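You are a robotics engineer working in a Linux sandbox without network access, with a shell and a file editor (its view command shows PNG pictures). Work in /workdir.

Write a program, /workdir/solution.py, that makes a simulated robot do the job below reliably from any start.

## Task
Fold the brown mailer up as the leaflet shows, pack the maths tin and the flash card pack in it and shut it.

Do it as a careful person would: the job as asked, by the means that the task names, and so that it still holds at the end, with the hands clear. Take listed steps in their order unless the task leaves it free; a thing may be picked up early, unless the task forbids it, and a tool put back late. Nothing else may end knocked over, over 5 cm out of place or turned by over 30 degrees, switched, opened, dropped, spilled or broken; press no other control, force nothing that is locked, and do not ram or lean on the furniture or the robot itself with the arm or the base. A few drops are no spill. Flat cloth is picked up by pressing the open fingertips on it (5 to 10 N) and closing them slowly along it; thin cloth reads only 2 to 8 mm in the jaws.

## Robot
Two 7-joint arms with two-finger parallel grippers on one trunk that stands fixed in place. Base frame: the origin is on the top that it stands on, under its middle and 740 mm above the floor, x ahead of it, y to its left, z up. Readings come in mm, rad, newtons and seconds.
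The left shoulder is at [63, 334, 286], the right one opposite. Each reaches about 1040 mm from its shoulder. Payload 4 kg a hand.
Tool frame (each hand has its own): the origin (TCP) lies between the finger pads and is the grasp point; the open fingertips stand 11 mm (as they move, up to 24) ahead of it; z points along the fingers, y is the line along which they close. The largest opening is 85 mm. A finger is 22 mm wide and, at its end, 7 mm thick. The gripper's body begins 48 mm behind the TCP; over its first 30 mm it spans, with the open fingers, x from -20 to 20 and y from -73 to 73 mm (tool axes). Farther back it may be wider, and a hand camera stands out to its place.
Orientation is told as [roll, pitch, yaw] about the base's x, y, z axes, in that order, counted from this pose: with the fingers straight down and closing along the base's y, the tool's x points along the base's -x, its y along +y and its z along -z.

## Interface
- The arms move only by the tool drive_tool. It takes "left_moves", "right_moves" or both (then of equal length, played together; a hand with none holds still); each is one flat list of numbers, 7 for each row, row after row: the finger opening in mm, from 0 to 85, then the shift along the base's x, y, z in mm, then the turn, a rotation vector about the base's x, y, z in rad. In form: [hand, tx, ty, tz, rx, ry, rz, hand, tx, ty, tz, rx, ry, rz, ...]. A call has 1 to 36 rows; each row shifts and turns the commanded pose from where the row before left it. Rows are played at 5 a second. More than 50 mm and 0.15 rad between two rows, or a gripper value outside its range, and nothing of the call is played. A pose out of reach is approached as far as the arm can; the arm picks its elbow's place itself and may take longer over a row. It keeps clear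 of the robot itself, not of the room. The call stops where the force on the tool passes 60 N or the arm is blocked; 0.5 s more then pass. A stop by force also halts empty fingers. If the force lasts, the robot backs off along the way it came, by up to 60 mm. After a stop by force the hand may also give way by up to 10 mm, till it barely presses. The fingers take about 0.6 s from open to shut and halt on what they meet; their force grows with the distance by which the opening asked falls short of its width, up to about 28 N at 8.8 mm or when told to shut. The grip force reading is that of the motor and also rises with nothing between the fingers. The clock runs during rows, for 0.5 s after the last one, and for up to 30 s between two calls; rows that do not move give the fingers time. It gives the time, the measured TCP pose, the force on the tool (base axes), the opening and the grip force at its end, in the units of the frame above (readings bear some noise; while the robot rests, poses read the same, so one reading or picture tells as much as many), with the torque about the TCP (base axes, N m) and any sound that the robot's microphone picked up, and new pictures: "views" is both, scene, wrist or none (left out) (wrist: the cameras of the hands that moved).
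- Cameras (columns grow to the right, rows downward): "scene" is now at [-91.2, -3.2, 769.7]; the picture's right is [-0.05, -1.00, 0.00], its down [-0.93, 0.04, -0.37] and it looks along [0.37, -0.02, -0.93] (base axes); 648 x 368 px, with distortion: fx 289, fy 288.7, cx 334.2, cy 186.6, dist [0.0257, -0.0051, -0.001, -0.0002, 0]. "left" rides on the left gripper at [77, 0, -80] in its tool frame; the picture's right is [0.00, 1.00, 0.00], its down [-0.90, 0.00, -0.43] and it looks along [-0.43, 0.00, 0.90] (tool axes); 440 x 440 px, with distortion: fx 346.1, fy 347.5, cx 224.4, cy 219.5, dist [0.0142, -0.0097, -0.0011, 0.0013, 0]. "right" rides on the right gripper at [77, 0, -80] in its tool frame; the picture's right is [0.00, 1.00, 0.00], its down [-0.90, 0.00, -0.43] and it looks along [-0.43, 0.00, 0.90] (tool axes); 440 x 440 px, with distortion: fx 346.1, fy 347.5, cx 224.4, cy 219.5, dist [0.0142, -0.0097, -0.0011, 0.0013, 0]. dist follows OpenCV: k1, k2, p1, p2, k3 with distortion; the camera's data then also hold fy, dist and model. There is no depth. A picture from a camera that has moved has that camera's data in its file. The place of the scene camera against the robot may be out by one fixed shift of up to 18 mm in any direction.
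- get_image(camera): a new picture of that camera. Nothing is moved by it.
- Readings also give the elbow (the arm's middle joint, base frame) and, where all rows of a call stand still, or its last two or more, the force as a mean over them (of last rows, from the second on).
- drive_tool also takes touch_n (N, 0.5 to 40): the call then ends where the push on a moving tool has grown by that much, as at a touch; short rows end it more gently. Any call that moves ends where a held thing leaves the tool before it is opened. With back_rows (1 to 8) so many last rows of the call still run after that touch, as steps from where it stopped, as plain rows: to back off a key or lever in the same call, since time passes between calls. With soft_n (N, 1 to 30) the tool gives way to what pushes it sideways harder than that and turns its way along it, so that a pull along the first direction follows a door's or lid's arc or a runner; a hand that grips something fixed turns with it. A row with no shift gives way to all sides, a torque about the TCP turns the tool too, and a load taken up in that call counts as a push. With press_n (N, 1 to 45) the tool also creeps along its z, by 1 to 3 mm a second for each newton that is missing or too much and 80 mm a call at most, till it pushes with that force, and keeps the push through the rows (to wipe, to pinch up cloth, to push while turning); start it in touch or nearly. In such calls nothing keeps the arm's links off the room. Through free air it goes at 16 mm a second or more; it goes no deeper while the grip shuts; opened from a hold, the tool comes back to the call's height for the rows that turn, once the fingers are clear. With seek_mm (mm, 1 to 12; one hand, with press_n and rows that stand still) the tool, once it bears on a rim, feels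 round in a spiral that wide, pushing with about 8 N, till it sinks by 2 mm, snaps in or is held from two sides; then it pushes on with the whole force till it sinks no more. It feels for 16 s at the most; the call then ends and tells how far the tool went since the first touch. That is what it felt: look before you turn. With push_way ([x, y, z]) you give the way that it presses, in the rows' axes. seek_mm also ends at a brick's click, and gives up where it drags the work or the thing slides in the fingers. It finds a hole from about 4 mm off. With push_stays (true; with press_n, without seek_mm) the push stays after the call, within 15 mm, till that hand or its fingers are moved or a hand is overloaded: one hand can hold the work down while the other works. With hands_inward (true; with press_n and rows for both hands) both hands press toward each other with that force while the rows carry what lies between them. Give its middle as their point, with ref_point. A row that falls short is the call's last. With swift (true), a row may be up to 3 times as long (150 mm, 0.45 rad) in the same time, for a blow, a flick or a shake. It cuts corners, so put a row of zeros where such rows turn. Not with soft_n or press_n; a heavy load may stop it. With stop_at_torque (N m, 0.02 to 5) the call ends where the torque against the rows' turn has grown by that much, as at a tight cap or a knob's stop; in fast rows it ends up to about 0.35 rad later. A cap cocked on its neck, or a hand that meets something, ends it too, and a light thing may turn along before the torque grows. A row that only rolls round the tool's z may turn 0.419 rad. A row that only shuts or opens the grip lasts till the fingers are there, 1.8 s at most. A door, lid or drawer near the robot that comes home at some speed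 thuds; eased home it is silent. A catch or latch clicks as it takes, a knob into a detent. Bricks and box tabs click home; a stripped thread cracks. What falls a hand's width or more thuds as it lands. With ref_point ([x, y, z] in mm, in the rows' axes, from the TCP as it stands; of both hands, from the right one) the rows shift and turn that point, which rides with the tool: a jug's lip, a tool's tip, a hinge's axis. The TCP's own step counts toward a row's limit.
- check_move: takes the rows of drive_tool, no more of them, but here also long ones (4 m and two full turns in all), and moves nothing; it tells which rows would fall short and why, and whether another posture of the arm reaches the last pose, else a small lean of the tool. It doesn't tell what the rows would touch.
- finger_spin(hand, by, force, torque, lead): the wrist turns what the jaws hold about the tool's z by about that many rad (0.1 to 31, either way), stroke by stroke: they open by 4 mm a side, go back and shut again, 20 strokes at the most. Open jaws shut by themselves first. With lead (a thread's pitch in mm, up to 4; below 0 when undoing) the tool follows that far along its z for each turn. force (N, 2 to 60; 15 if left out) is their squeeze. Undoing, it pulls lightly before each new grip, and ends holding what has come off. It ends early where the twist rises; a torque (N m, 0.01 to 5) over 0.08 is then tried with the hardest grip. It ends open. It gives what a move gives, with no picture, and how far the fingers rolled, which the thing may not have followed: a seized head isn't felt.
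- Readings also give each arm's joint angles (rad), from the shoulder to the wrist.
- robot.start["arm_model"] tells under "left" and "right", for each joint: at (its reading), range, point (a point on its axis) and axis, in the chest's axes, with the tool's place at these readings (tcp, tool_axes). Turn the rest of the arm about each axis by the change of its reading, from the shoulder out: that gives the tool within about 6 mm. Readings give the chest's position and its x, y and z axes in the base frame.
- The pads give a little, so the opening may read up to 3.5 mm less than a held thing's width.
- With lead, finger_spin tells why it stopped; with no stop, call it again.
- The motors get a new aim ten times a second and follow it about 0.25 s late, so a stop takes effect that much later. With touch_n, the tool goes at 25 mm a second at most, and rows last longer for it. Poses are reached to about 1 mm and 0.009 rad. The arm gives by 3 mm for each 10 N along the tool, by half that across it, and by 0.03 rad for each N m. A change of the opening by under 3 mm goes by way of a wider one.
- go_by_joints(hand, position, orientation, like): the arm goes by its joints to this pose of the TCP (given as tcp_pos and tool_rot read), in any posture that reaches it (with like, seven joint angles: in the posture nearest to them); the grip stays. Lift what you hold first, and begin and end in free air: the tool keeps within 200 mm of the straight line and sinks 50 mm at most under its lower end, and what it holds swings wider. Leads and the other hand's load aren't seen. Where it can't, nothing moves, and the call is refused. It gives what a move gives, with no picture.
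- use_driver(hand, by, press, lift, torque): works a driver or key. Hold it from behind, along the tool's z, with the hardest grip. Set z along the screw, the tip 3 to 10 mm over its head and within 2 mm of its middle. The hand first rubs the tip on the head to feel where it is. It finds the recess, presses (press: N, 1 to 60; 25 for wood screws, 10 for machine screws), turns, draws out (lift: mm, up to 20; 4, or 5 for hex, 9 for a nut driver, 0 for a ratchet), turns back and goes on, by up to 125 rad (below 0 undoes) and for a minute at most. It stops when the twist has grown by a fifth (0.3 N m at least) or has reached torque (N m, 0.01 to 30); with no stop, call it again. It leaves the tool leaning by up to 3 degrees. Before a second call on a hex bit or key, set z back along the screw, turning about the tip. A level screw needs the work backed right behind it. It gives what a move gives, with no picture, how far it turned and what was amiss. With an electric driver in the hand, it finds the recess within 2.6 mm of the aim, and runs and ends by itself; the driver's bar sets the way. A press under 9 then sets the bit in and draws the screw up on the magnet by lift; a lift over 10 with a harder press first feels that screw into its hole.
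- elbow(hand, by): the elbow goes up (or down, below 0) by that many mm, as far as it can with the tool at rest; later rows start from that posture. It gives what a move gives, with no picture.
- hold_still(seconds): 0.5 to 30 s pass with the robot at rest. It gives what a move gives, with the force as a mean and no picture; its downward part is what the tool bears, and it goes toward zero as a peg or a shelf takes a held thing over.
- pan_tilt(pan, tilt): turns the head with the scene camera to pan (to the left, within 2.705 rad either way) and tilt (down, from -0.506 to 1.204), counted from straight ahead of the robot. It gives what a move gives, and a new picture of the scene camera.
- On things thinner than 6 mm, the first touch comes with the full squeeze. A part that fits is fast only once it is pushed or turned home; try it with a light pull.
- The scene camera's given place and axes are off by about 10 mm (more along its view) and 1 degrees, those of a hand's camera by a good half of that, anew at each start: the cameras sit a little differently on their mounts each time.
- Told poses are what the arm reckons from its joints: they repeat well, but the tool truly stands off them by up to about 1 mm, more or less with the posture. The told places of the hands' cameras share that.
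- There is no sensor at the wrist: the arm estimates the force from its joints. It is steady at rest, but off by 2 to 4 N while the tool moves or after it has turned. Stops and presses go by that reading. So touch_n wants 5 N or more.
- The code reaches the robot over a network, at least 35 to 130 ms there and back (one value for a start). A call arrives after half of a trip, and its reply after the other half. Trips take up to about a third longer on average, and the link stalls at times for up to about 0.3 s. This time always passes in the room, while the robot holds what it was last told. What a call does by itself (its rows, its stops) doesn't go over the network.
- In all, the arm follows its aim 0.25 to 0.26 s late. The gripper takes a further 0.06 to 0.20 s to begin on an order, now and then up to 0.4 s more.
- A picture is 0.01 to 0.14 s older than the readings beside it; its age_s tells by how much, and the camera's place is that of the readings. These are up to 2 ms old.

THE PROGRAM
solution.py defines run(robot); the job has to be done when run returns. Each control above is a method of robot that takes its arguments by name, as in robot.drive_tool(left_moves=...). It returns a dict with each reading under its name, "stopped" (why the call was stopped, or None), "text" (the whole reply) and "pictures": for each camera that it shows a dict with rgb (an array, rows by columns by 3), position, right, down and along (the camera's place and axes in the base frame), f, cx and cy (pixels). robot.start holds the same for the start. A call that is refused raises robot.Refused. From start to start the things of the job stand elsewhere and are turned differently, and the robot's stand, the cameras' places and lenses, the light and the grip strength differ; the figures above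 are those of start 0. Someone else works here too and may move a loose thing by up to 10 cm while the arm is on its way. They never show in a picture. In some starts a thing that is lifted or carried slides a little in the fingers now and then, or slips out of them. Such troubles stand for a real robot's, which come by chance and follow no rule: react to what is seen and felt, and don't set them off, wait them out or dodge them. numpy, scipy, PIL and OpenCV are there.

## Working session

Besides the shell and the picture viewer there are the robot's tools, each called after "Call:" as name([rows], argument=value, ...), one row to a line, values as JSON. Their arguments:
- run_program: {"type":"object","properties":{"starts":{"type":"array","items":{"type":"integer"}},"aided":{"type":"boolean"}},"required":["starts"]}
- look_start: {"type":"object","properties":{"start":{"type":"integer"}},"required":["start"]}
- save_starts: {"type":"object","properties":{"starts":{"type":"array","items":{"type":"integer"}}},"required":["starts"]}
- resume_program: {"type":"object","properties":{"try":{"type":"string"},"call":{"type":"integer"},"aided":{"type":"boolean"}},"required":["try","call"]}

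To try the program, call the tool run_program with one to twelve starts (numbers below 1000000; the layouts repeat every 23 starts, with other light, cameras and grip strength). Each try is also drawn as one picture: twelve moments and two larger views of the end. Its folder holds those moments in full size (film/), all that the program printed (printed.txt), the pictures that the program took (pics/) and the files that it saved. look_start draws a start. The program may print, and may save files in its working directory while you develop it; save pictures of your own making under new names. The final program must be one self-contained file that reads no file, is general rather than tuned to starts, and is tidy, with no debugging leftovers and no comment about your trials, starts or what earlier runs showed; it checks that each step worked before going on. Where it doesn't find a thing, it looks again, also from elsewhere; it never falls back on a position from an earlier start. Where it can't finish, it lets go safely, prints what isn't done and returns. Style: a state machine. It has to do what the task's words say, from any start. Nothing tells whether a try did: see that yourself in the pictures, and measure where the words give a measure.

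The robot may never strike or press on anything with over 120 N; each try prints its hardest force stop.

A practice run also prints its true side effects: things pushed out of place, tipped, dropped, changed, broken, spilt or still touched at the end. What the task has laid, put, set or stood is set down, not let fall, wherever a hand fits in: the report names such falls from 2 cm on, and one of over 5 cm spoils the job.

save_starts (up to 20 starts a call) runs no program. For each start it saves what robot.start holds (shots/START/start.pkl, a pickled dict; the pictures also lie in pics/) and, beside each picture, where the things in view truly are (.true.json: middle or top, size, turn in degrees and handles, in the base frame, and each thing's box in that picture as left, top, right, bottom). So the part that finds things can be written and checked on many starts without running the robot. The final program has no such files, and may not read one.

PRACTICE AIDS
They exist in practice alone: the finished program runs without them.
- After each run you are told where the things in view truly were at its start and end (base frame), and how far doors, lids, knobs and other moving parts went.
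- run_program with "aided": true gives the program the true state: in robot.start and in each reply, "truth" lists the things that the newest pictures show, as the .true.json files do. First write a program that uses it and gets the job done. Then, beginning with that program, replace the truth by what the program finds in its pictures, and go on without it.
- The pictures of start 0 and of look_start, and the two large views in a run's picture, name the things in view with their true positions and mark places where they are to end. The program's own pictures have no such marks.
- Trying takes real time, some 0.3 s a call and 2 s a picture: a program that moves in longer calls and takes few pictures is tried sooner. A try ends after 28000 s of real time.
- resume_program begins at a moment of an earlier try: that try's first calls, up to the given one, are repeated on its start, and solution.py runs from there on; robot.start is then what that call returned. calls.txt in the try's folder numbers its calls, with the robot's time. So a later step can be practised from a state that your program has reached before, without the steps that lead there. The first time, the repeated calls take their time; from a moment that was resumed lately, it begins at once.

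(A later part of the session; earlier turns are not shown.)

```bash
cd /workdir; sed -n 318,475p src/f_job.py
```

```text
        spot = max(((u, v * side) for u in (-5, 5, 15) for v in (-30, 10, 50, -60, -85)),
                   key=lambda spot: min(8, *(gap(hand_balls(press(spot, z)), others)
                                             for z, others in ((0, scooping), (50, TRUNK), (100, TRUNK)))))
        rig.go(-side, press(spot, 100), press(spot, 12))
        before, box = box, self.look()
        require(np.linalg.norm(box.origin - before.origin) < 15, "the mailer has been moved")
        rig.go(-side, press(spot, -3), step=4, rest=2)
        rig.go(side, scoop(1, 72, 80, 4, -0.7, -1))
        box = self.look(side)
        # The first finger wedges the edge up, so that the second gets under it.
        rig.go(side, *(scoop(1, 72, z, 4, -0.7, -1) for z in (30, 6)))
        low = -1.2 if scoop(1, 72, 0, 4, -0.7, -1).place[0] < self.table.edge else 0.5  # not to catch on the table's edge
        rig.go(side, *(scoop(1, out, low, 4, -0.7, -1) for out in (70, 56.5)), step=3, rest=1)
        rig.go(side, scoop(1, 56, 4.5, 4, 4.5, -1), scoop(1, 56, 5, 0, 4.7, -1),
               scoop(-1, 56, -0.5, -4, 4.7, 0),
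               *(scoop(-1, 54, 22 * sin(lean) - 0.5, -4, 4.7, lean) for lean in (8, 16, 25, 33)), step=2, turn=2.3)
        rig.go(side, scoop(-1, 52, 16, -4, 4.7, 35), arc(30), step=3, turn=3)
        rig.go(side, *map(arc, (45, 60, 75, 90, 102, 80, 60, 45, 35)), arc(30, 90), arc(50, 150), step=12)
        rig.go(-side, press(spot, 110))
        self.stand_ready(LEFT, RIGHT)
        self.folds["front"] = 46
        self.look(LEFT, RIGHT, check=["front"])
        require(self.folds["front"] > 20, "the front wall has stayed flat")

    def raise_back(self):
        """The right hand gets under the lid and creases the back wall well past upright."""
        rig = self.rig
        self.stand_ready(RIGHT)
        box = self.hold_front(LEFT, "back")
        held, flat = rig.told[LEFT], self.folds["back"] < 20

        def under(angle, radius, v, lean):
            place = [-HALF_DEPTH - radius * cos(angle) - 8 * sin(angle), v, radius * sin(angle) + 3 - 5 * cos(angle)]
            return eased(box.hand(place, aim(50, -130, lean), 0), RIGHT)

        def outside(distance, ahead, height):
            return under(0, 170, -75, 61).moved(distance * about(Z, box.yaw - 130) @ X + [ahead, 0, height])

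        rig.move({LEFT: [tipped(box, held, RIGHT, 11 * flat)],
                  RIGHT: [outside(60, 60, 90), outside(55, 0, 24)]}, turn=7)
        rig.go(RIGHT, outside(0, 0, 24), step=15)
        if flat:
            def press(z):
                return box.hand([20, 40, z], aim(-90, 0, 12), 0)

            free = with_front(box, held, -40).grip(50)
            rig.go(LEFT, held, with_front(box, held, -20), free.grip(0), free, free, free.moved(-60 * free.axes[:, 2]),
                   step=20, turn=6)
            self.holder, self.folds["front"] = None, 48
            rig.go(LEFT, press(90), press(20))
            rig.go(LEFT, press(-3), step=5)
            rig.go(RIGHT, under(30, 170, -75, 68), under(60, 170, -70, 66), under(90, 160, -55, 60), step=20)
            rig.go(RIGHT, under(60, 170, -70, 66), under(25, 170, -75, 68), step=25)
            rig.go(LEFT, press(90))
            self.folds["back"] = 33
            self.look(check=["back"])
            require(self.folds["back"] >= 20, "the back wall has stayed flat")
            box = self.hold_front(LEFT, "back")
            held = rig.told[LEFT]
        rig.go(RIGHT, under(60, 150, -70, 66), under(80, 110, -45, 60), under(95, 52, 0, 56), step=20)
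        # The left hand leans the front wall out of the lid's way and back.
        for stroke, rest in ((((115, 50, 30), (140, 36, 48)), 20),
                             (((120, 48, 35), (100, 56, 15), (80, 62, 0), (62, 66, 0)), 0)):
            rig.move({LEFT: [with_front(box, held, -away) for _, _, away in stroke],
                      RIGHT: [under(angle, 52, 0, lean) for angle, lean, _ in stroke]}, step=10, turn=6, rest=rest)
        self.folds["back"] = 68
        rig.go(RIGHT, box.hand([-150, -200, 60], aim(50, -130, 65), 0),
               box.hand([-100, -280, 160], aim(0, -105, 30), 0))
        self.stand_ready(RIGHT)
        self.look(RIGHT, check=["back"])
        require(self.mailer.state["back"] > 55, "the back wall has sprung back")

    def fold_ears(self, side):
        """Push both ears of one side in past square with the shut fingers."""
        rig = self.rig
        if self.holder == side:
            self.slide(side, "handover")
        box = self.hold_front(-side, ("ears", side))
        ears = {("front ear", side): HALF_DEPTH, ("back ear", side): -75}
        self.doubts = list(ears)
        for name, u in ears.items():
            def push(angle, radius=42, above=0):
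                swivel = np.clip((angle - 30) / 60, 0, 1) * (u < 0)  # keeps the hand off the lid's wing
                heading = side * (90 - 45 * swivel)
                place = [u - np.sign(u) * radius * sin(angle), side * (101 + radius * cos(angle)),
                         28 + 1.2 * (abs(u) - HALF_DEPTH) * max(sin(angle), 0) + above]
                return eased(box.hand(place, aim(heading, heading, 38 - 12 * swivel), 0), side)

            if self.folds[name] < 65:
                rig.go(side, push(-25, 110, 50), push(-30, 80), push(-45))
                rig.go(side, *map(push, (0, 30, 60, 90, 115, 135)), step=12, rest=9)
                self.folds[name] = 82
                rig.go(side, *map(push, (115, 90, 60, 35)), push(30, 90), step=15)
        rig.go(side, eased(box.hand([30, 230 * side, 110], aim(90 * side, 90 * side, 30), 0), side))
        self.stand_ready(side)
        self.look(side, check=ears)
        require(min(self.folds[name] for name in ears) >= 65, "an ear has sprung back")

    def raise_side(self, side):
        """Tip the mailer, get the shut fingers under one side flap and crease it upward."""
        rig, wall = self.rig, ("outer", side)
        box = self.mailer.frame if self.holder == -side else self.hold_front(-side, ("ears", side))
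        held, self.doubts = rig.told[-side], [wall]

        def under(out, z):
            return eased(box.hand([0, side * (HALF_WIDTH + out), z], aim(90 * side, 90 * side, 42), 0), side)

        def arc(angle, radius=102):
            return under(radius * cos(angle), radius * sin(angle))

        rig.go(side, under(170, 70))
        rig.move({-side: [tipped(box, held, side, 8)], side: [under(165, 10)]}, turn=3.5)
        rig.go(side, under(106, 10), step=15)
        rig.go(-side, held, step=15, turn=3)
        rig.go(side, *map(arc, (20, 40, 60, 80)), step=15, rest=6)
        self.folds[wall] = 38
        rig.go(side, arc(60), arc(35), arc(25, 160), under(165, 140), step=20)
        self.stand_ready(side)
        self.look(side, check=[wall])
        require(self.folds[wall] > 25, "a side wall has stayed flat")

    def rolled(self, side):
        return self.folds["outer", side] > 76

    def roll_wall(self, side):
        """Roll a side wall over its ears and press it down till its two tabs click into their slots."""
        rig, self.doubts = self.rig, [wall_shapes(side)]
        box = self.hold_front(side, ("roll", side))
        self.hold_ears_down(-side, box)
        box = self.look(check=["back"])
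        require(self.mailer.state["back"] > 78, "the back wall is not held upright")
        rig.grip(side, 40)
        rig.go(side, rig.told[side].raised(100), box.hand([40, 200 * side, 170], aim(45 * side), 40))
        if self.rolled(side):
            rig.go(side, eased(side_grip(box, side, -62, 140, 0, 80), side), side_grip(box, side, -62, 80, 0, 80))
            rig.go(side, side_grip(box, side, -62, 24, 0, 80), side_grip(box, side, -33, 18, -2, 36), step=10)
        else:
            self.wipe_over(side, box)
        self.squeeze(side, box)
        self.folds.update({**wall_shapes(side)[-1], "front": 86, ("front ear", side): 90, ("back ear", side): 90})
        box = self.look(side, check=self.doubts)
        require(self.rolled(side), "a side wall has come undone")
        self.press_wall(side, box, 0)
        require(rig.clicks >= 2 * sum(map(self.rolled, HAND)), "the tabs have not clicked home")
        self.holder = None
        rig.move({s: [rig.told[s].moved(box.axes @ shift) for shift in ((5, 0, 60), (40, 0, 110))] for s in HAND})
        self.stand_ready(LEFT, RIGHT)

    def hold_ears_down(self, side, box):
        """Keep the front and back walls upright, so that their ears leave room for the wall that goes over them."""
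        rig, back = self.rig, np.clip(self.mailer.state["back"], 66, 80)

        def on_ears(angle, above=0, ahead=0):
            rear = 35 * sin(angle) - 58 * cos(angle) - HALF_DEPTH
            place = [(35.5 + rear) / 2 + ahead, 108 * side, 35 * cos(angle) + 58 * sin(angle) - 2 + above]
            return box.hand(place, aim(90 * side), min(28.5 - rear, 85))

        rig.go(side, on_ears(back, 105, 40))
```

```bash
cd /workdir; cat src/a_geometry.py src/b_models.py src/e_planning.py
```

```text
"""Fold a die-cut mailer, pack a maths tin and a flash card pack in it, and shut it.

Lengths are in mm and angles in degrees. The mailer's own axes are u (towards its
front wall), v (to the left of that) and z (up). A side is +1 (left) or -1 (right).
"""
import itertools
import re

import cv2
import numpy as np
from scipy.spatial.transform import Rotation

LEFT, RIGHT = 1, -1
HAND = {LEFT: "left", RIGHT: "right"}
X, Y, Z = np.eye(3)


# ---------------------------------------------------------------- geometry

def unit(vector):
    vector = np.asarray(vector, float)
    return vector / np.maximum(np.linalg.norm(vector, axis=-1, keepdims=True), 1e-9)


def cos(angle):
    return np.cos(np.radians(angle))


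def sin(angle):
    return np.sin(np.radians(angle))


def wrap(angle, period=360):
    return (angle + period / 2) % period - period / 2


def bearing(vector):
    return np.degrees(np.arctan2(vector[1], vector[0]))


def about(axis, angle):
    return cv2.Rodrigues(unit(axis) * np.radians(angle))[0]


def aim(heading, toward=0, lean=0):
    """Tool axes: fingers down, camera on the heading's side, wrist leaning toward a bearing."""
    c, s = cos(heading), sin(heading)
    upright = np.array([[c, s, 0], [s, -c, 0], [0, 0, -1]])
    return about([-sin(toward), cos(toward), 0], lean) @ upright


def finger_reach(opening):
    """How far the fingertips stand ahead of the TCP."""
    return 23.8 + 57.15 * (np.sqrt(1 - (opening / 114.3 - 0.11) ** 2) - 0.994)


class Pose:
    """A hand's TCP, tool axes and finger opening."""

    def __init__(self, place, axes, opening):
        self.place, self.axes, self.opening = np.array(place, float), axes, float(opening)

    @property
    def tip(self):
        return self.place + self.axes[:, 2] * finger_reach(self.opening)

    @property
    def wrist(self):
        return self.place - self.axes[:, 2] * 309.5

    def moved(self, shift):
        return Pose(self.place + shift, self.axes, self.opening)

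    def raised(self, height):
        return self.moved(Z * height)

    def grip(self, opening):
        return Pose(self.place, self.axes, opening)

    def swung(self, point, axis, angle):
        turn = about(axis, angle)
        return Pose(point + turn @ (self.place - point), turn @ self.axes, self.opening)

    def turn_to(self, other):
        return Rotation.from_matrix(other.axes @ self.axes.T).as_rotvec()

    def toward(self, other, share):
        return Pose(self.place + (other.place - self.place) * share,
                    cv2.Rodrigues(self.turn_to(other) * share)[0] @ self.axes,
                    self.opening + (other.opening - self.opening) * share)


class Frame:
    """The axes of a thing, or of one panel of the mailer."""

    def __init__(self, origin, axes):
        self.origin, self.axes = np.array(origin, float), axes

    @classmethod
    def level(cls, x, y, yaw, z=0):
        return cls([x, y, z], about(Z, yaw))

    @property
    def yaw(self):
        return bearing(self.axes[:, 0])

    def point(self, local):
        return self.origin + np.asarray(local, float) @ self.axes.T

    def local(self, point):
        return (np.asarray(point, float) - self.origin) @ self.axes

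    def hand(self, local, axes, opening, finger=(0, 0)):
        """The pose with the fingertips, or the spot `finger` (tool x, y) of them, at a point."""
        axes = self.axes @ axes
        return Pose(self.point(local) - axes @ [*finger, finger_reach(opening)], axes, opening)

    def toward(self, other, share, turn=None):
        """The level frame part of the way to another."""
        x, y, z = self.origin + (other.origin - self.origin) * share
        return Frame.level(x, y, self.yaw + (wrap(other.yaw - self.yaw) if turn is None else turn) * share, z)

    def take_along(self, pose, other):
        """Where a pose ends up that rides with this frame to the other one."""
        return Pose(other.point(self.local(pose.place)), other.axes @ self.axes.T @ pose.axes, pose.opening)


# ---------------------------------------------------------------- the robot's shape

WRIST_RANGE = (256, 700)


def shoulder(side):
    return np.array([63, 334 * side, 286.0])


def rod(start, end, radius):
    """A chain of balls, as rows of x, y, z, radius."""
    count = int(np.linalg.norm(np.subtract(end, start)) / (0.8 * radius)) + 2
    return np.linspace([*start, radius], [*end, radius], count)


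TRUNK = np.vstack([rod((0, 0, 0), (0, 0, 50), 47), [(0, 0, 90, 40)], rod((45, 0, 135), (-50, 0, 135), 28),
                   rod((-45, 0, 140), (-125, 0, 640), 20),
                   rod((60, 330, 0), (60, 330, 290), 48), rod((60, -330, 0), (60, -330, 290), 48)])


def hand_balls(pose):
    half = pose.opening / 2
    balls = [(0, 0, z, 42) for z in range(-100, -350, -35)]
    balls += [(0, 0, -62, 21), (-35, 0, -100, 22), (72, 0, -85, 28), (52, 0, -172, 22)]
    for s in (-1, 1):
        balls += [(0, s * (half + 6), 0, 10), (0, s * (half + 6), -15, 11), (0, s * (22 + 0.7 * half), -35, 16),
                  (0, s * 52, -62, 21), (0, s * 25, -62, 21), (52, s * 28, -172, 22)]
    balls = np.array(balls, float)
    balls[:, :3] = balls[:, :3] @ pose.axes.T + pose.place
    return balls


def gap(balls, others):
    distance = np.linalg.norm(balls[:, None, :3] - others[:, :3], axis=2)
    return (distance - balls[:, 3:] - others[:, 3]).min()


def eased(pose, side):
    """The pose leaned about its fingertips till the wrist is at a good distance from the shoulder."""
    for _ in range(45):
        arm = pose.wrist - shoulder(side)
        lack = np.clip(np.linalg.norm(arm), *WRIST_RANGE) - np.linalg.norm(arm)
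        if not lack:
            break
        pose = pose.swung(pose.tip, np.cross(arm, pose.axes[:, 2]), np.sign(lack))
    return pose


def wrist_roll(pose, side):
    """How far the hand's camera is turned from pointing away from the shoulder."""
    return wrap(bearing(pose.axes[:, 0]) - bearing(pose.wrist - shoulder(side)))


# ---------------------------------------------------------------- the things

HALF_DEPTH, HALF_WIDTH, WALL, CARD = 66.5, 108.2, 62.5, 3.0
LID_DEPTH, LID_HALF_WIDTH = 129.0, 96.7


def die_cut():
    """The flat blank: name -> (parent, way it leaves the parent, place of the crease, outline)."""
    def mirrored(half):
        return half + [(u, -v) for u, v in half[::-1]]

    def strip(*half):
        return list(half) + [(-u, v) for u, v in half[::-1]]

    panels = {
        "base": (None, X, 0, mirrored([(66.5, 108.2), (-66.5, 108.2)])),
        "front": ("base", X, 66.5, mirrored([(129.3, 105), (66.5, 105)])),
        "back": ("base", -X, 66.5, mirrored([(-66.5, 105), (-129, 105)])),
        "lid": ("back", -X, 129, mirrored([(-129, 96.7), (-258, 96.7)])),
        "tuck": ("lid", -X, 258, mirrored([(-258, 92), (-301, 92), (-310, 88), (-314, 79)])),
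    }
    ear = [(68, 105), (126, 105), (124, 143), (110, 167), (68, 167)]
    wing = [(-131, 96.7), (-141, 120), (-160, 139), (-186, 149), (-232, 149), (-251, 96.7)]
    for s in (LEFT, RIGHT):
        for name, parent, crease, outline in (
                ("front ear", "front", 105, ear),
                ("back ear", "back", 105, [(-u, v) for u, v in ear]),
                ("outer", "base", 108.2, strip((66.5, 108.2), (66.5, 171.2))),
                ("top", ("outer", s), 171.2, strip((63, 171.2), (63, 178))),
                ("inner", ("top", s), 178, strip((61, 178), (61, 238))),
                ("wing", "lid", 96.7, wing)):
            panels[name, s] = (parent, s * Y, crease, [(u, s * v) for u, v in outline])
    return panels


def slab(outline, thickness):
    """The lower and the upper face of a flat piece, both counter-clockwise."""
    outline = np.array(outline, np.float32)
    if cv2.contourArea(outline, oriented=True) < 0:
        outline = outline[::-1]
    return np.array([[(u, v, z) for u, v in outline] for z in (0, thickness)], float)


class Thing:
    """Something made of convex slabs, placed by the numbers in `state`."""

    def __init__(self, folds=()):
        self.state = dict.fromkeys(["x", "y", "z", "yaw", "pitch", *folds], 0.0)

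    @property
    def frame(self):
        state = self.state
        return Frame([state[key] for key in "xyz"], about(Z, state["yaw"]) @ about(Y, state["pitch"]))

    def put(self, frame):
        """Lay the thing level at a frame."""
        self.state.update(zip("xyz", frame.origin), yaw=frame.yaw, pitch=0.0)


class Mailer(Thing):
    PANELS = {name: (parent, np.cross(way, Z), way * crease + Z * CARD / 2, slab(outline, CARD))
              for name, (parent, way, crease, outline) in die_cut().items()}

    def __init__(self):
        super().__init__(self.PANELS)

    def frames(self):
        frames = {None: self.frame}
        for name, (parent, axis, crease, _) in self.PANELS.items():
            fold = about(axis, self.state[name])
            frames[name] = Frame(frames[parent].point(crease - fold @ crease), frames[parent].axes @ fold)
        return frames

    def slabs(self):
        frames = self.frames()
        return [frames[name].point(panel[3]) for name, panel in self.PANELS.items()]

    def balls(self, radius):
        """Balls along the edges of the panels."""
        balls = np.vstack([rod(a, b, 15) for face, _ in self.slabs() for a, b in zip(face, np.roll(face, 1, axis=0))])
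        balls[:, 3] = radius
        return balls

    @staticmethod
    def colour(red, green, blue):
        """Which pixels are card, and a measure of it that mixes evenly across an edge."""
        return (2 * np.log(red / green) + np.log(red / blue) > 0.56) & (red - blue > 7), 2 * red - green - blue


class Item(Thing):
    """A block to be packed; its u axis is its long one."""

    def __init__(self, name, size, colour, packing_lean):
        super().__init__()
        self.name, self.size, self.colour, self.packing_lean = name, np.array(size, float), colour, packing_lean
        self.block = slab(self.size[:2] / 2 * [(1, 1), (-1, 1), (-1, -1), (1, -1)], size[2])

    def slabs(self):
        return [self.frame.point(self.block)]

    def balls(self, frame):
        return rod(*frame.point(np.outer([-1, 1], X) * (self.size[0] / 2 - 22) - 8 * Z), 28)


def solid(mask):
    """A colour's patches with their print and glare filled in, sharp and smoothed."""
    patches = cv2.findContours(mask.astype(np.uint8), cv2.RETR_EXTERNAL, cv2.CHAIN_APPROX_SIMPLE)[0]
    filled = np.zeros(mask.shape, np.float32)
    for patch in patches:
        if cv2.contourArea(patch) > 20:
            cv2.fillConvexPoly(filled, cv2.convexHull(patch), 1)
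    return filled, 100 * cv2.blur(filled, (3, 3))


def tin_colour(red, green, blue):
    return solid((blue > np.minimum(1.45 * red + 4, red + 35)) & (blue > 1.1 * green))


def pack_colour(red, green, blue):
    return solid(green > 1.15 * np.maximum(red, blue) + 3)


# ---------------------------------------------------------------- finding room and ways for the items

class Table:
    """A map of the bare part of the work top, in cells of 5 mm."""
    CELLS = np.stack([*np.meshgrid(np.arange(0, 600, 5), np.arange(-700, 700, 5)), np.zeros((280, 120))], axis=-1)

    def __init__(self, views, things):
        votes = known = 0
        for view in views:
            green = view.rgb[..., 1]
            grey = (np.abs(np.log(view.rgb / green[..., None])).max(axis=2) < 0.085) & (view.hidden == 0)
            bare = grey & (green > 0.55 * np.percentile(green * grey, 90))
            pixels = view.project(self.CELLS)
            votes += sample((2.0 * bare - 1) * (1 - view.hidden), pixels)
            known += sum(sample(view.silhouette(thing), pixels) for thing in things)
        bare = cv2.morphologyEx(np.uint8(votes > 0), cv2.MORPH_OPEN, np.ones((5, 5)))
        self.edge = np.percentile((bare * self.CELLS[..., 0])[60:-60].max(axis=1), 75)
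        self.bare = (bare | cv2.dilate(np.uint8(known > 0), np.ones((9, 9)))) & (self.CELLS[..., 0] < self.edge)

    def footprint(self, slabs, margin):
        cells = fill_hulls(self.bare.shape, [(piece - self.CELLS[0, 0])[..., :2] / 5 for piece in slabs])
        return cv2.dilate(cells, cv2.getStructuringElement(cv2.MORPH_ELLIPSE, (margin // 5 * 2 + 1,) * 2))

    def spots(self, item, taken):
        """Free places for an item, the nearest first."""
        room = cv2.distanceTransform(np.uint8(self.bare > taken), cv2.DIST_L2, 5) * 5
        spots = []
        for place in self.CELLS[::4, ::4][room[::4, ::4] > 38]:
            if place[0] < 180 or np.linalg.norm(place - item.frame.origin) < 30:
                continue
            for yaw in range(0, 360, 30):
                spot = Frame.level(*place[:2], yaw)
                spine = spot.point(np.outer([-1, 0, 1], X) * (item.size[0] / 2 - 20))
                if sample(room, (spine - self.CELLS[0, 0])[None, :, :2] / 5).min() > 38:
                    spots.append(spot)
        here = item.frame
        return sorted(spots, key=lambda spot: np.linalg.norm(spot.origin - here.origin)
                      + abs(spot.origin[1]) + abs(wrap(spot.yaw - here.yaw)) / 3)


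class Hold:
    """A way to hold an item across its width, `offset` from its middle. A positive lean lowers the camera."""
    OPEN = 74

    def __init__(self, item, side, heading, lean, offset):
        self.item, self.side, self.heading, self.lean, self.offset = item, side, heading, lean, offset
        self.fits_box = -30 <= lean <= item.packing_lean and not offset

    @classmethod
    def all(cls, item):
        near, end = LEFT if item.state["y"] > 0 else RIGHT, item.size[0] / 2 - 16
        return [cls(item, side, heading, lean, offset)
                for offset in (0, end / 2, -end / 2, end, -end) for side in (near, -near)
                for lean in (0, 8, -8, 16, -16, 23, -23, 30, -30, 38, -38, -46, -54) for heading in (0, 180)]

    def at(self, frame, opening=OPEN):
        return frame.hand([self.offset, 0, 4 + 11 * abs(sin(self.lean))], aim(self.heading, self.heading, self.lean),
                          self.item.size[1]).grip(opening)

    def approach(self, frame):
        pose = self.at(frame)
        return [eased(pose.raised(height).moved(-back * pose.axes[:, 2]), self.side)
                for height, back in ((130, 80), (30, 80), (30, 0))]

    def allows(self, pose, obstacles):
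        arm = pose.wrist - shoulder(self.side)
        if not WRIST_RANGE[0] <= np.linalg.norm(arm) <= WRIST_RANGE[1] or abs(wrist_roll(pose, self.side)) > 155:
            return False
        balls = hand_balls(pose)
        return (balls[:, 0] - balls[:, 3]).min() > -75 and gap(balls, obstacles) > 8

    def carry(self, stops, obstacles):
        """The hand's poses that take the item through the frames `stops`, or None if it can't."""
        way, least = [], min(gap(self.item.balls(stops[0]), TRUNK), 0) - 1
        for a, b in zip(stops, stops[1:]):
            first, last = (bearing(pose.wrist - shoulder(self.side)) + wrist_roll(pose, self.side)
                           for pose in (self.at(a), self.at(b)))
            for share in np.linspace(0, 1, 7):
                frame = a.toward(b, share, last - first)
                level = self.at(frame, self.item.size[1] - 14)
                pose = eased(level, self.side)
                if (np.linalg.norm(level.turn_to(pose)) > 0.27 or gap(self.item.balls(frame), TRUNK) < least
                        or not self.allows(pose, obstacles)):
                    return None
                way.append(pose)
        return way


def lifted(frame, height):
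    return Frame.level(*frame.origin[:2], frame.yaw, height)
```

```bash
cd /workdir; cat src/c_vision.py src/z_dev.py; cat dev/mk.py dev/last.sh dev/ed.py
```

```text
# ---------------------------------------------------------------- seeing

BALL = unit([p for p in np.ndindex(3, 3, 3) if p != (1, 1, 1)] - np.ones(3))
CARD_TINT = (0.175, -0.26)  # log of red and of blue over green
WORK_AREA = np.stack(np.meshgrid(np.arange(90, 260, 5), np.arange(-300, 300, 5), 0), axis=-1)[:, :, 0]
MOUNT_PLAY = {0: 1.0, 1: 1.0, 2: 1.0, 3: 10.0, 4: 10.0, 5: 15.0}


class Camera:
    """What is learnt of a camera: its turn and shift on its mount, and its colour cast."""

    def __init__(self):
        self.state = dict.fromkeys(MOUNT_PLAY, 0.0)
        self.gains = None

    def learn_cast(self, colours):
        """Judge the cast by the brown card, which is the reddest quarter of the work area."""
        tints = np.log(colours[:, ::2] / colours[:, 1:2])
        card = tints[np.argsort(tints @ (3, -1))[-len(tints) // 4:]]
        for _ in range(3):
            card = tints[np.linalg.norm(tints - np.median(card, axis=0), axis=1) < 0.08]
        self.gains = np.exp(np.insert(CARD_TINT - np.median(card, axis=0), 1, 0)).astype(np.float32)


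def sample(image, pixels, outside=0):
    pixels = np.clip(np.nan_to_num(pixels, nan=-9), -9, 9999).astype(np.float32)
    return cv2.remap(image.astype(np.float32), pixels[..., 0], pixels[..., 1], cv2.INTER_LINEAR,
                     borderMode=cv2.BORDER_CONSTANT, borderValue=outside).reshape(pixels.shape[:-1])


def fill_hulls(shape, clouds):
    mask = np.zeros(shape, np.uint8)
    for cloud in clouds:
        cloud = cloud[np.isfinite(cloud[..., 0])]
        if len(cloud) > 2:
            cv2.fillConvexPoly(mask, cv2.convexHull((cloud * 16).astype(np.int32)), 1, shift=4)
    return mask


class View:
    """One picture, with the part of it that the robot itself hides."""

    def __init__(self, picture, camera, balls):
        self.picture, self.camera = picture, camera
        self.rgb = cv2.GaussianBlur(picture["rgb"].astype(np.float32) + 0.5, (0, 0), 0.6)
        self.told = Frame(picture["position"], np.array([picture[k] for k in ("right", "down", "along")]).T)
        self.shape = self.rgb.shape[:2]
        balls = balls[self.told.local(balls[:, :3])[:, 2] > balls[:, 3] + 10]
        self.hidden = fill_hulls(self.shape, self.project(balls[:, None, :3] + (balls[:, None, 3:] + 9) * BALL))
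        if camera.gains is None:
            pixels = self.project(WORK_AREA)
            colours = np.stack([sample(channel, pixels) for channel in cv2.split(self.rgb)], axis=-1)
            camera.learn_cast(colours[sample(self.hidden, pixels, 1) == 0])
        self.rgb *= camera.gains
        self.colours = {}

    @property
    def frame(self):
        mount = np.array(list(self.camera.state.values()))
        return Frame(self.told.point(mount[3:]), self.told.axes @ cv2.Rodrigues(np.radians(mount[:3]))[0])

    def project(self, points):
        picture, local = self.picture, self.frame.local(points)
        depth = np.where(local[..., 2] > 5, local[..., 2], np.nan)
        x, y = local[..., 0] / depth, local[..., 1] / depth
        k1, k2, p1, p2, k3 = picture["dist"]
        r2 = np.minimum(x * x + y * y, 3)
        radial = 1 + r2 * (k1 + r2 * (k2 + r2 * k3)) + 2 * np.clip(p1 * y + p2 * x, -0.01, 0.01)
        return np.stack([picture["cx"] + picture["f"] * (x * radial + p2 * r2),
                         picture["cy"] + picture["fy"] * (y * radial + p1 * r2)], axis=-1)

    def colour(self, thing):
        if thing not in self.colours:
            self.colours[thing] = [a.astype(np.float32) for a in thing.colour(*cv2.split(self.rgb))]
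        return self.colours[thing]

    def silhouette(self, thing):
        return fill_hulls(self.shape, [self.project(piece) for piece in thing.slabs()])

    def agreement(self, thing):
        """Pixels of the thing's colour inside its silhouette, less those of other colours."""
        return ((2 * self.colour(thing)[0] - 1) * (self.silhouette(thing) > self.hidden)).sum()

    def match_edges(self, thing, span):
        """Pair spots on the thing's outline with the colour edges within `span` pixels of them.

        Gives the spots (as weights of the slabs' corners), the outward normals, the
        edges' pixels, and the number of spots that should have been in sight.
        """
        slabs = thing.slabs()
        corners = np.vstack([piece.reshape(-1, 3) for piece in slabs])
        spots, normals, first = [np.zeros((0, len(corners)))], [np.zeros((0, 2))], 0
        for piece in slabs:
            pixels = self.project(piece.reshape(-1, 3))
            if np.isfinite(pixels).all():
                hull = cv2.convexHull(pixels.astype(np.float32), returnPoints=False).ravel()
                for a, b in zip(hull, np.roll(hull, -1)):
                    along = pixels[b] - pixels[a]
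                    count = min(int(np.linalg.norm(along) / 4), 24)
                    weights = np.zeros((count, len(corners)))
                    weights[:, first + b] = (np.arange(count) + 1) / (count + 1)
                    weights[:, first + a] = 1 - weights[:, first + b]
                    spots.append(weights)
                    normals.append(np.tile(unit([along[1], -along[0]]), (count, 1)))
            first += len(pixels)
        spots, normals = np.vstack(spots), np.vstack(normals)
        if not len(spots):
            return spots, normals, normals, 0
        pixels = self.project(spots @ corners)

        def across(image, steps, outside=0):
            return sample(image, pixels[:, None] + normals[:, None] * np.asarray(steps)[..., None], outside)

        body = across(self.silhouette(thing), [-3, 2.5, 4])
        in_sight = (body[:, 0] > 0.9) & (body[:, 1:].max(axis=1) < 0.1)
        in_sight &= across(self.hidden, [-3, 0, 3], 1).max(axis=1) < 0.1
        steps = np.arange(-span, span + 0.1, 0.5)
        mask, strength = self.colour(thing)
        on = across(mask, steps) > 0.5
        cost = np.where(on[:, :-1] & ~on[:, 1:], np.abs(steps[:-1] + 0.25), np.inf)
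        rough = steps[cost.argmin(axis=1)] + 0.25
        profile = across(strength, rough[:, None] + np.arange(-2.75, 3, 0.5))
        contrast = profile[:, :1] - profile[:, -1:]
        fine = np.clip((profile - profile[:, -1:]) / np.maximum(contrast, 1), 0, 1).sum(axis=1) / 2 - 3
        good = in_sight & np.isfinite(cost.min(axis=1)) & (contrast[:, 0] > 6)
        return spots[good], normals[good], (pixels + normals * (rough + fine)[:, None])[good], in_sight.sum()


def fit(thing, views, play, cameras=(), spans=(10, 5, 3)):
    """Adjust a thing, and the given cameras, till its outline lies on the edges in the views.

    `play` tells by how much each number that may change is likely to be off.
    Gives the share of the outline in sight that has an edge on it in the end.
    """
    free = [(thing.state, key, sigma) for key, sigma in play.items()]
    free += [(camera.state, key, sigma) for camera in cameras for key, sigma in MOUNT_PLAY.items()]
    start = [state[key] for state, key, _ in free]

    def misses(change):
        for (state, key, sigma), value, step in zip(free, start, change):
            state[key] = value + sigma * step
        corners = np.vstack([piece.reshape(-1, 3) for piece in thing.slabs()])
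        return np.nan_to_num(np.concatenate([((view.project(spots @ corners) - edges) * normals).sum(axis=1)
                                             for view, (spots, normals, edges, _) in zip(views, matches)]))

    change, eye = np.zeros(len(free)), np.eye(len(free))
    for span in spans:
        matches = [view.match_edges(thing, span) for view in views]
        miss = misses(change)
        slopes = np.array([(misses(change + 0.02 * row) - miss) / 0.02 for row in eye]).T
        step = np.zeros(len(free))
        for scale in np.geomspace(span, span / 5, 8):
            weighted = slopes.T / (1 + ((miss + slopes @ step) / scale) ** 2) ** 2
            step = -np.linalg.solve(weighted @ slopes + eye, weighted @ miss + change)
        change += step
        miss = misses(change)
    return (np.abs(miss) < spans[-1] / 2).sum() / max(sum(match[3] for match in matches), 12)


def search(thing, views, reach, turns):
    """Slide and turn a thing over the table to where it covers most of its colour."""
    cell, centre, yaw = 4, thing.frame.origin * [1, 1, 0], thing.state["yaw"]

    def shadow(view):
        eye = view.frame.origin
        return [((eye + (piece - eye) * eye[2] / (eye[2] - piece[..., 2:])) - centre)[..., :2] / cell
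                for piece in thing.slabs()]

    half = int(max(np.linalg.norm(piece, axis=-1).max() for view in views for piece in shadow(view))) + 8
    steps = cell * np.arange(-half - reach // cell, half + reach // cell + 1)
    table = centre + np.stack([*np.meshgrid(steps, steps), np.zeros((len(steps),) * 2)], axis=-1)
    evidence = [sample((view.colour(thing)[0] - 0.3) * (1 - view.hidden), view.project(table)) for view in views]
    found = []
    for turn in turns:
        thing.state["yaw"] = yaw + turn
        scores = sum(cv2.matchTemplate(seen, np.float32(fill_hulls((2 * half + 1,) * 2,
                                                                   [piece + half for piece in shadow(view)])),
                                       cv2.TM_CCORR) for view, seen in zip(views, evidence))
        found.append((scores.max(), turn, cv2.minMaxLoc(scores)[3]))
    _, turn, place = max(found)
    thing.state.update(zip("xy", centre[:2] + (np.array(place) - reach // cell) * cell), yaw=wrap(yaw + turn))


# ---- practice harness
import pickle, sys, os, copy, time
np.set_printoptions(precision=1,suppress=True,linewidth=200)
def log(*a):
    with open('log.txt','a') as f: print(*a,file=f)
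ii=lambda v:','.join(str(round(x)) for x in v)
TN={'front':'front wall','back':'back wall','lid':'lid','tuck':'tuck flap'}
for s_,n_ in ((1,'right'),(-1,'left')):
    for k_,m_ in (('front ear',)*2,('back ear',)*2,('outer','outer wall'),('top','wall top'),('inner','inner wall'),('wing','lid wing')): TN[k_,s_]=n_+' '+m_
short=lambda k:k if isinstance(k,str) else ''.join(w[0] for w in k[0].split())+' LR'[k[1]]
class Spy:
    def __init__(s,robot): s.r=robot; s.start=robot.start; s.Refused=robot.Refused; s.n=0; s.truth={}; s.views=[]; s.last={}
    def __getattr__(s,name):
        def call(**k):
            s.n+=1; f=sys._getframe(1)
            while f and not isinstance(f.f_locals.get('self'),Job): f=f.f_back
            where=f'{f.f_code.co_name}:{f.f_lineno}' if f else ''
            try: r=getattr(s.r,name)(**k)
            except s.Refused as e: log(s.n,'!! refused',name,where,e); raise
            for t in r.get('truth') or []:
                if t['name'] in ('maths tin','flash card pack'):
                    c=[*t['centre'],t['yaw'],t['tilt']]; o=s.last.setdefault(t['name'],c)
                    if np.abs(np.subtract(c,o)).max()>1.5: log(s.n,'MOVED',where,t['name'][:5],ii(o),'>',ii(c)); s.last[t['name']]=c
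            if name=='get_image': s.truth.update({t['name']:t for t in r.get('truth') or []})
            elif name=='check_move': log(s.n,'.',where,r['text'][:200])
            else:
                hs=[h for h in ('left','right') if h+'_moves' in k or k.get('hand')==h]
                log(s.n,'.',r['clock'],name[:2],where,*[f"{h[0]} p {ii(r[h+'_tcp_pos'])} F {ii(r[h+'_contact_force'])} w {r[h+'_width']} q {ii(np.degrees(r[h+'_joint angles']))}" for h in hs],r.get('heard') or '')
                if r['stopped'] or 'out of reach' in r['text']: log(s.n,'!!',where,(r['stopped'] or [l for l in r['text'].split('\n') if 'out of reach' in l][0])[:200 if 'left the tool' not in r['text'] else 62])
            return r
        return call
def spy_on(job):
    spy=job.rig.robot; view,look,spot=job.rig.view,job.look,job.spot
    def view2(c):
        v=view(c); v.rec=(c,dict(v.picture,rgb=cv2.imencode('.png',v.picture['rgb'])[1]),np.vstack([TRUNK,*map(job.rig.arm_balls,HAND)])); spy.views.append(v); return v
    def look2(*a,**k):
        spy.views=[]; spy.truth={}; before=copy.deepcopy((job.mailer.state,job.folds)); t0=time.process_time()
        try: return look(*a,**k)
        finally:
            S=job.mailer.state; m=spy.truth.get('brown mailer'); T={k:spy.truth.get('brown mailer '+n,{}).get('now') for k,n in TN.items()}
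            pickle.dump(([v.rec for v in spy.views],{n:vars(c) for n,c in job.rig.cameras.items()},before,list(k.get('check',())),S,spy.truth),open(f'look{spy.n:03d}.pkl','wb'))
            log(spy.n,'LOOK',len(spy.views),'%.2f'%SHARE[0],ii([S['x'],S['y'],S['yaw']]),('err '+ii([S['x']-m['centre'][0],S['y']-m['centre'][1],wrap(S['yaw']-m['yaw']+90)])+(' tilt %d'%m['tilt'] if m['tilt'] else '')) if m else '',
                *[f"{short(k)}={S[k]:.0f}"+('' if T[k] is None else f'/{T[k]:.0f}') for k in TN if abs(S[k])>4 or abs(T[k] or 0)>4])
    def spot2(item,views,reach):
        before=dict(item.state); ok=spot(item,views,reach); S=item.state; t=spy.truth.get(item.name)
        pickle.dump(([v.rec for v in views],{n:vars(c) for n,c in job.rig.cameras.items()},before,(item.name,reach),S,spy.truth),open(f'spot{spy.n:03d}{item.name[0]}.pkl','wb'))
        log(spy.n,'SPOT',item.name[:5],ok,'%.2f'%SHARE[0],ii(S.values()),'err '+ii([*(item.frame.point([0,0,9])-t['centre']),wrap(S['yaw']-t['yaw'],180)])+' tilt %d'%t['tilt'] if t else ''); return ok
    job.rig.view,job.look,job.spot=view2,look2,spot2
SHARE=[0]; fit0=fit
def fit(*a,**k): SHARE[0]=fit0(*a,**k); return SHARE[0]
def dump(job): return dict(m=job.mailer.state,i=[i.state for i in job.items],t=job.table and vars(job.table),c={n:vars(c) for n,c in job.rig.cameras.items()},told={s:vars(p) for s,p in job.rig.told.items()},clicks=job.rig.clicks,n=job.rig.robot.n,
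    o={k:v for k,v in vars(job).items() if isinstance(v,(dict,int,float,type(None))) and k!='table'})
run0=run; Job0=Job; RESUME=None; STOP=None
def run(robot):
    spy=Spy(robot); init=Job.__init__; names=list(STATES); first=0
    def init2(job,r):
        init(job,r); spy_on(job)
        if RESUME:
            d=pickle.loads(RESUME[1]); job.mailer.state.update(d['m']); vars(job).update(d['o']); job.rig.clicks=d['clicks']; spy.n=d['n']
            for i,s in zip(job.items,d['i']): i.state.update(s)
            job.table=Table.__new__(Table); vars(job.table).update(d['t'])
            for n,c in d['c'].items(): vars(job.rig.cameras[n]).update(c)
            job.rig.told={s:Pose(**p) for s,p in d['told'].items()}
    Job.__init__=init2
    for k,name in enumerate(names):
        def wrapped(job,k=k,name=name,step=STATES[name][0]):
            if (RESUME and k<RESUME[0]) or (STOP is not None and k>STOP): return
            log('==',k,name,'from call',spy.n,'t',job.rig.reading['clock'])
            if not os.path.exists(f'state{k}.pkl'): pickle.dump(dump(job),open(f'state{k}.pkl','wb'))
            step(job)
        STATES[name]=(wrapped,STATES[name][1])
    run0(spy)
"""mk.py [final] | [stop=K] [resume=runs/xxx:K] [extra=file]"""
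import sys,glob,pickle
A=dict(a.split('=') if '=' in a else (a,1) for a in sys.argv[1:])
s=''.join(open(f).read() for f in sorted(glob.glob('/workdir/src/[a-y]_*.py')))
if 'final' not in A:
    s+=open('/workdir/src/z_dev.py').read()
    if 'stop' in A: s+=f"STOP={A['stop']}\n"
    if 'resume' in A:
        d,k=A['resume'].split(':'); b=open(f'/workdir/runs/{d}/state{k}.pkl','rb').read(); s+=f"RESUME=({k},{b!r})\n"; print('call',pickle.loads(b)['n'])
    if 'extra' in A: s+=open(A['extra']).read()
open('/workdir/solution.py','w').write(s); compile(s,'s','exec')
# last.sh [start] : the newest run's log without the plain moves
cd /workdir; N=$(ls -d runs/*|sort -V|tail -1|cut -d_ -f1); for d in ${N}_start${1:-*}; do echo "## $d"; cat $d/printed.txt | tail -12 | cut -c1-200; grep -v '^[0-9]* \. ' $d/log.txt | grep -E "${G:-.}" | cut -c1-${W:-220}; done
def sub(f,*pairs):
    f='/workdir/src/'+f; s=open(f).read()
    for a,b in zip(pairs[::2],pairs[1::2]):
        if isinstance(a,tuple):
            assert s.count(a[0])==1,(s.count(a[0]),a[0]); i=s.index(a[0]); j=s.index(a[1],i); s=s[:i]+b+s[j:]
        else: assert s.count(a)==1,(s.count(a),a); s=s.replace(a,b)
    open(f,'w').write(s)
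```

```bash
cd /workdir; grep -h '!!' runs/05[0-8]_*/log.txt | grep -i 'reach' | cut -c1-260 | head -20; echo; grep -n -B6 -A3 '!!' runs/058_start22/log.txt | sed -n 1,60p | cut -c1-200
```

```text
193 !! squeeze:1196 right hand out of reach, approached as far as the arm can: row 1 (row 1: the arm can't take that pose from this posture; short by 0.0 mm and 0.07 rad)
227 !! squeeze:1196 right hand out of reach, approached as far as the arm can: row 1 (row 1: the arm can't take that pose from this posture; short by 0.0 mm and 0.052 rad)
261 !! squeeze:1196 right hand out of reach, approached as far as the arm can: row 1 (row 1: the arm can't take that pose from this posture; short by 0.0 mm and 0.07 rad)
295 !! squeeze:1196 right hand out of reach, approached as far as the arm can: row 1 (row 1: the arm can't take that pose from this posture; short by 0.0 mm and 0.07 rad)

169-186 . 358.7 dr wipe_over:1179 r p 270,-158,120 F -1,-6,-4 w 49.6 q -6,18,-20,139,-39,30,37 
170-187 . 363.3 dr wipe_over:1180 r p 255,-102,40 F -3,-1,-2 w 36.7 q 63,31,17,133,-21,20,-14 
171-188 . 364.3 dr squeeze:1187 r p 255,-104,42 F -1,0,-4 w 29.1 q 63,30,17,133,-21,20,-14 
172-189 . 365.5 dr squeeze:1187 r p 256,-108,45 F -4,2,-5 w 24.4 q 56,29,12,135,-23,18,-9 
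173-190 . 367.2 dr squeeze:1187 r p 258,-113,47 F -1,0,-4 w 18.8 q 48,28,6,136,-25,15,-3 
174-191 . 368.4 dr squeeze:1189 r p 259,-117,46 F -1,-2,-5 w 9.5 q 55,28,12,136,-22,17,-8 
175:191 !! squeeze:1189 stopped in row 4 (left hand): the held thing left the tool; th
176-192 . 370.2 dr squeeze:1194 r p 257,-110,49 F -1,-7,2 w 11.5 q 70,30,23,131,-16,25,-19 click, click
177-193 . 372.6 dr squeeze:1196 r p 257,-109,52 F -1,-4,-4 w 15.1 q 67,29,21,132,-18,23,-17 
178:193 !! squeeze:1196 right hand out of reach, approached as far as the arm can: row 1 (row 1: the arm can't take that pose from this posture; short by 0.0 mm and 0.07 rad)
179-194 . 374.6 dr let_go:878 l p 200,90,80 F -4,1,2 w 84.8 q 66,21,8,136,-7,23,-157 
180-195 . 376.2 dr let_go:878 l p 199,91,168 F -2,0,1 w 84.8 q 69,7,11,129,-2,44,-162 
181-196 . 378.1 dr let_go:878 l p 200,91,280 F -2,-1,2 w 84.8 q 69,-3,9,114,1,68,-165 
--
205-222 . 425.8 dr squeeze:1187 r p 256,-98,42 F -2,-3,-4 w 28.8 q 40,31,-14,131,25,22,-60 
206-223 . 427.0 dr squeeze:1187 r p 257,-103,45 F -2,-2,-3 w 22.1 q 35,30,-17,133,24,18,-57 
207-224 . 428.2 dr squeeze:1187 r p 259,-107,46 F -2,-3,-5 w 14.0 q 29,30,-20,135,23,16,-54 
208-225 . 429.6 dr squeeze:1189 r p 259,-109,46 F -2,-2,-3 w 9.5 q 34,30,-17,134,24,18,-57 
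209-226 . 431.6 dr squeeze:1194 r p 259,-106,48 F -1,-9,4 w 13.2 q 45,31,-11,129,25,27,-63 
210-227 . 433.9 dr squeeze:1196 r p 258,-106,49 F -2,-4,-5 w 16.5 q 44,30,-12,130,25,26,-62 
211:227 !! squeeze:1196 right hand out of reach, approached as far as the arm can: row 1 (row 1: the arm can't take that pose from this posture; short by 0.0 mm and 0.052 rad)
212-228 . 436.4 dr let_go:878 l p 205,93,79 F -2,1,1 w 85.1 q 62,21,4,136,-4,23,-159 
213-229 . 437.9 dr let_go:878 l p 204,94,167 F -2,0,0 w 85.1 q 63,8,6,128,-1,44,-162 
214-230 . 439.8 dr let_go:878 l p 204,94,281 F -3,0,1 w 85.1 q 63,-2,5,114,0,68,-163 
--
238-256 . 482.7 dr squeeze:1187 r p 257,-100,42 F 0,-3,-4 w 29.7 q 41,31,-13,131,24,21,-60 
239-257 . 483.9 dr squeeze:1187 r p 258,-104,45 F -1,-2,-4 w 22.4 q 35,30,-16,133,23,19,-56 
240-258 . 485.1 dr squeeze:1187 r p 260,-108,47 F -2,-3,-5 w 14.3 q 30,30,-19,135,23,16,-53 
241-259 . 486.5 dr squeeze:1189 r p 260,-111,46 F 0,-1,-3 w 9.5 q 34,30,-16,134,23,18,-56 
242-260 . 488.5 dr squeeze:1194 r p 260,-107,48 F 1,-9,3 w 12.9 q 45,31,-11,129,25,27,-62 
243-261 . 490.5 dr squeeze:1196 r p 260,-107,48 F -2,-2,-4 w 16.0 q 44,30,-12,130,24,25,-61 
244:261 !! squeeze:1196 right hand out of reach, approached as far as the arm can: row 1 (row 1: the arm can't take that pose from this posture; short by 0.0 mm and 0.07 rad)
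245-262 . 492.9 dr let_go:878 l p 205,94,78 F -3,1,3 w 85.1 q 62,21,5,136,-5,23,-158 
246-263 . 494.6 dr let_go:878 l p 204,94,166 F -2,-1,0 w 85.1 q 65,8,7,128,-2,44,-161 
247-264 . 496.3 dr let_go:878 l p 204,95,281 F -2,0,0 w 85.1 q 64,-3,6,114,0,68,-163 
--
271-290 . 541.5 dr squeeze:1187 r p 258,-100,42 F -2,-4,-3 w 29.1 q 41,31,-13,131,23,21,-59 
272-291 . 542.7 dr squeeze:1187 r p 259,-104,44 F -1,-3,-4 w 22.1 q 36,30,-15,133,23,18,-56 
273-292 . 543.9 dr squeeze:1187 r p 260,-108,46 F -1,-3,-5 w 14.0 q 30,30,-19,135,22,16,-52 
274-293 . 545.3 dr squeeze:1189 r p 261,-110,46 F -2,-2,-4 w 10.1 q 34,30,-16,134,23,18,-55 
275-294 . 547.3 dr squeeze:1194 r p 260,-108,48 F 0,-10,1 w 13.2 q 45,31,-10,129,24,27,-62 
276-295 . 549.1 dr squeeze:1196 r p 260,-107,48 F 0,-3,-3 w 17.1 q 44,30,-11,130,24,25,-61 
277:295 !! squeeze:1196 right hand out of reach, approached as far as the arm can: row 1 (row 1: the arm can't take that pose from this posture; short by 0.0 mm and 0.07 rad)
278-296 . 550.9 dr let_go:878 l p 205,93,79 F -2,0,1 w 85.1 q 63,21,6,136,-5,23,-158 
279-297 . 552.5 dr let_go:878 l p 205,94,166 F -1,0,-1 w 85.1 q 66,8,8,128,-1,44,-162 
280-298 . 554.3 dr let_go:878 l p 205,93,281 F -3,0,0 w 85.1 q 65,-2,7,114,1,68,-164 
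```

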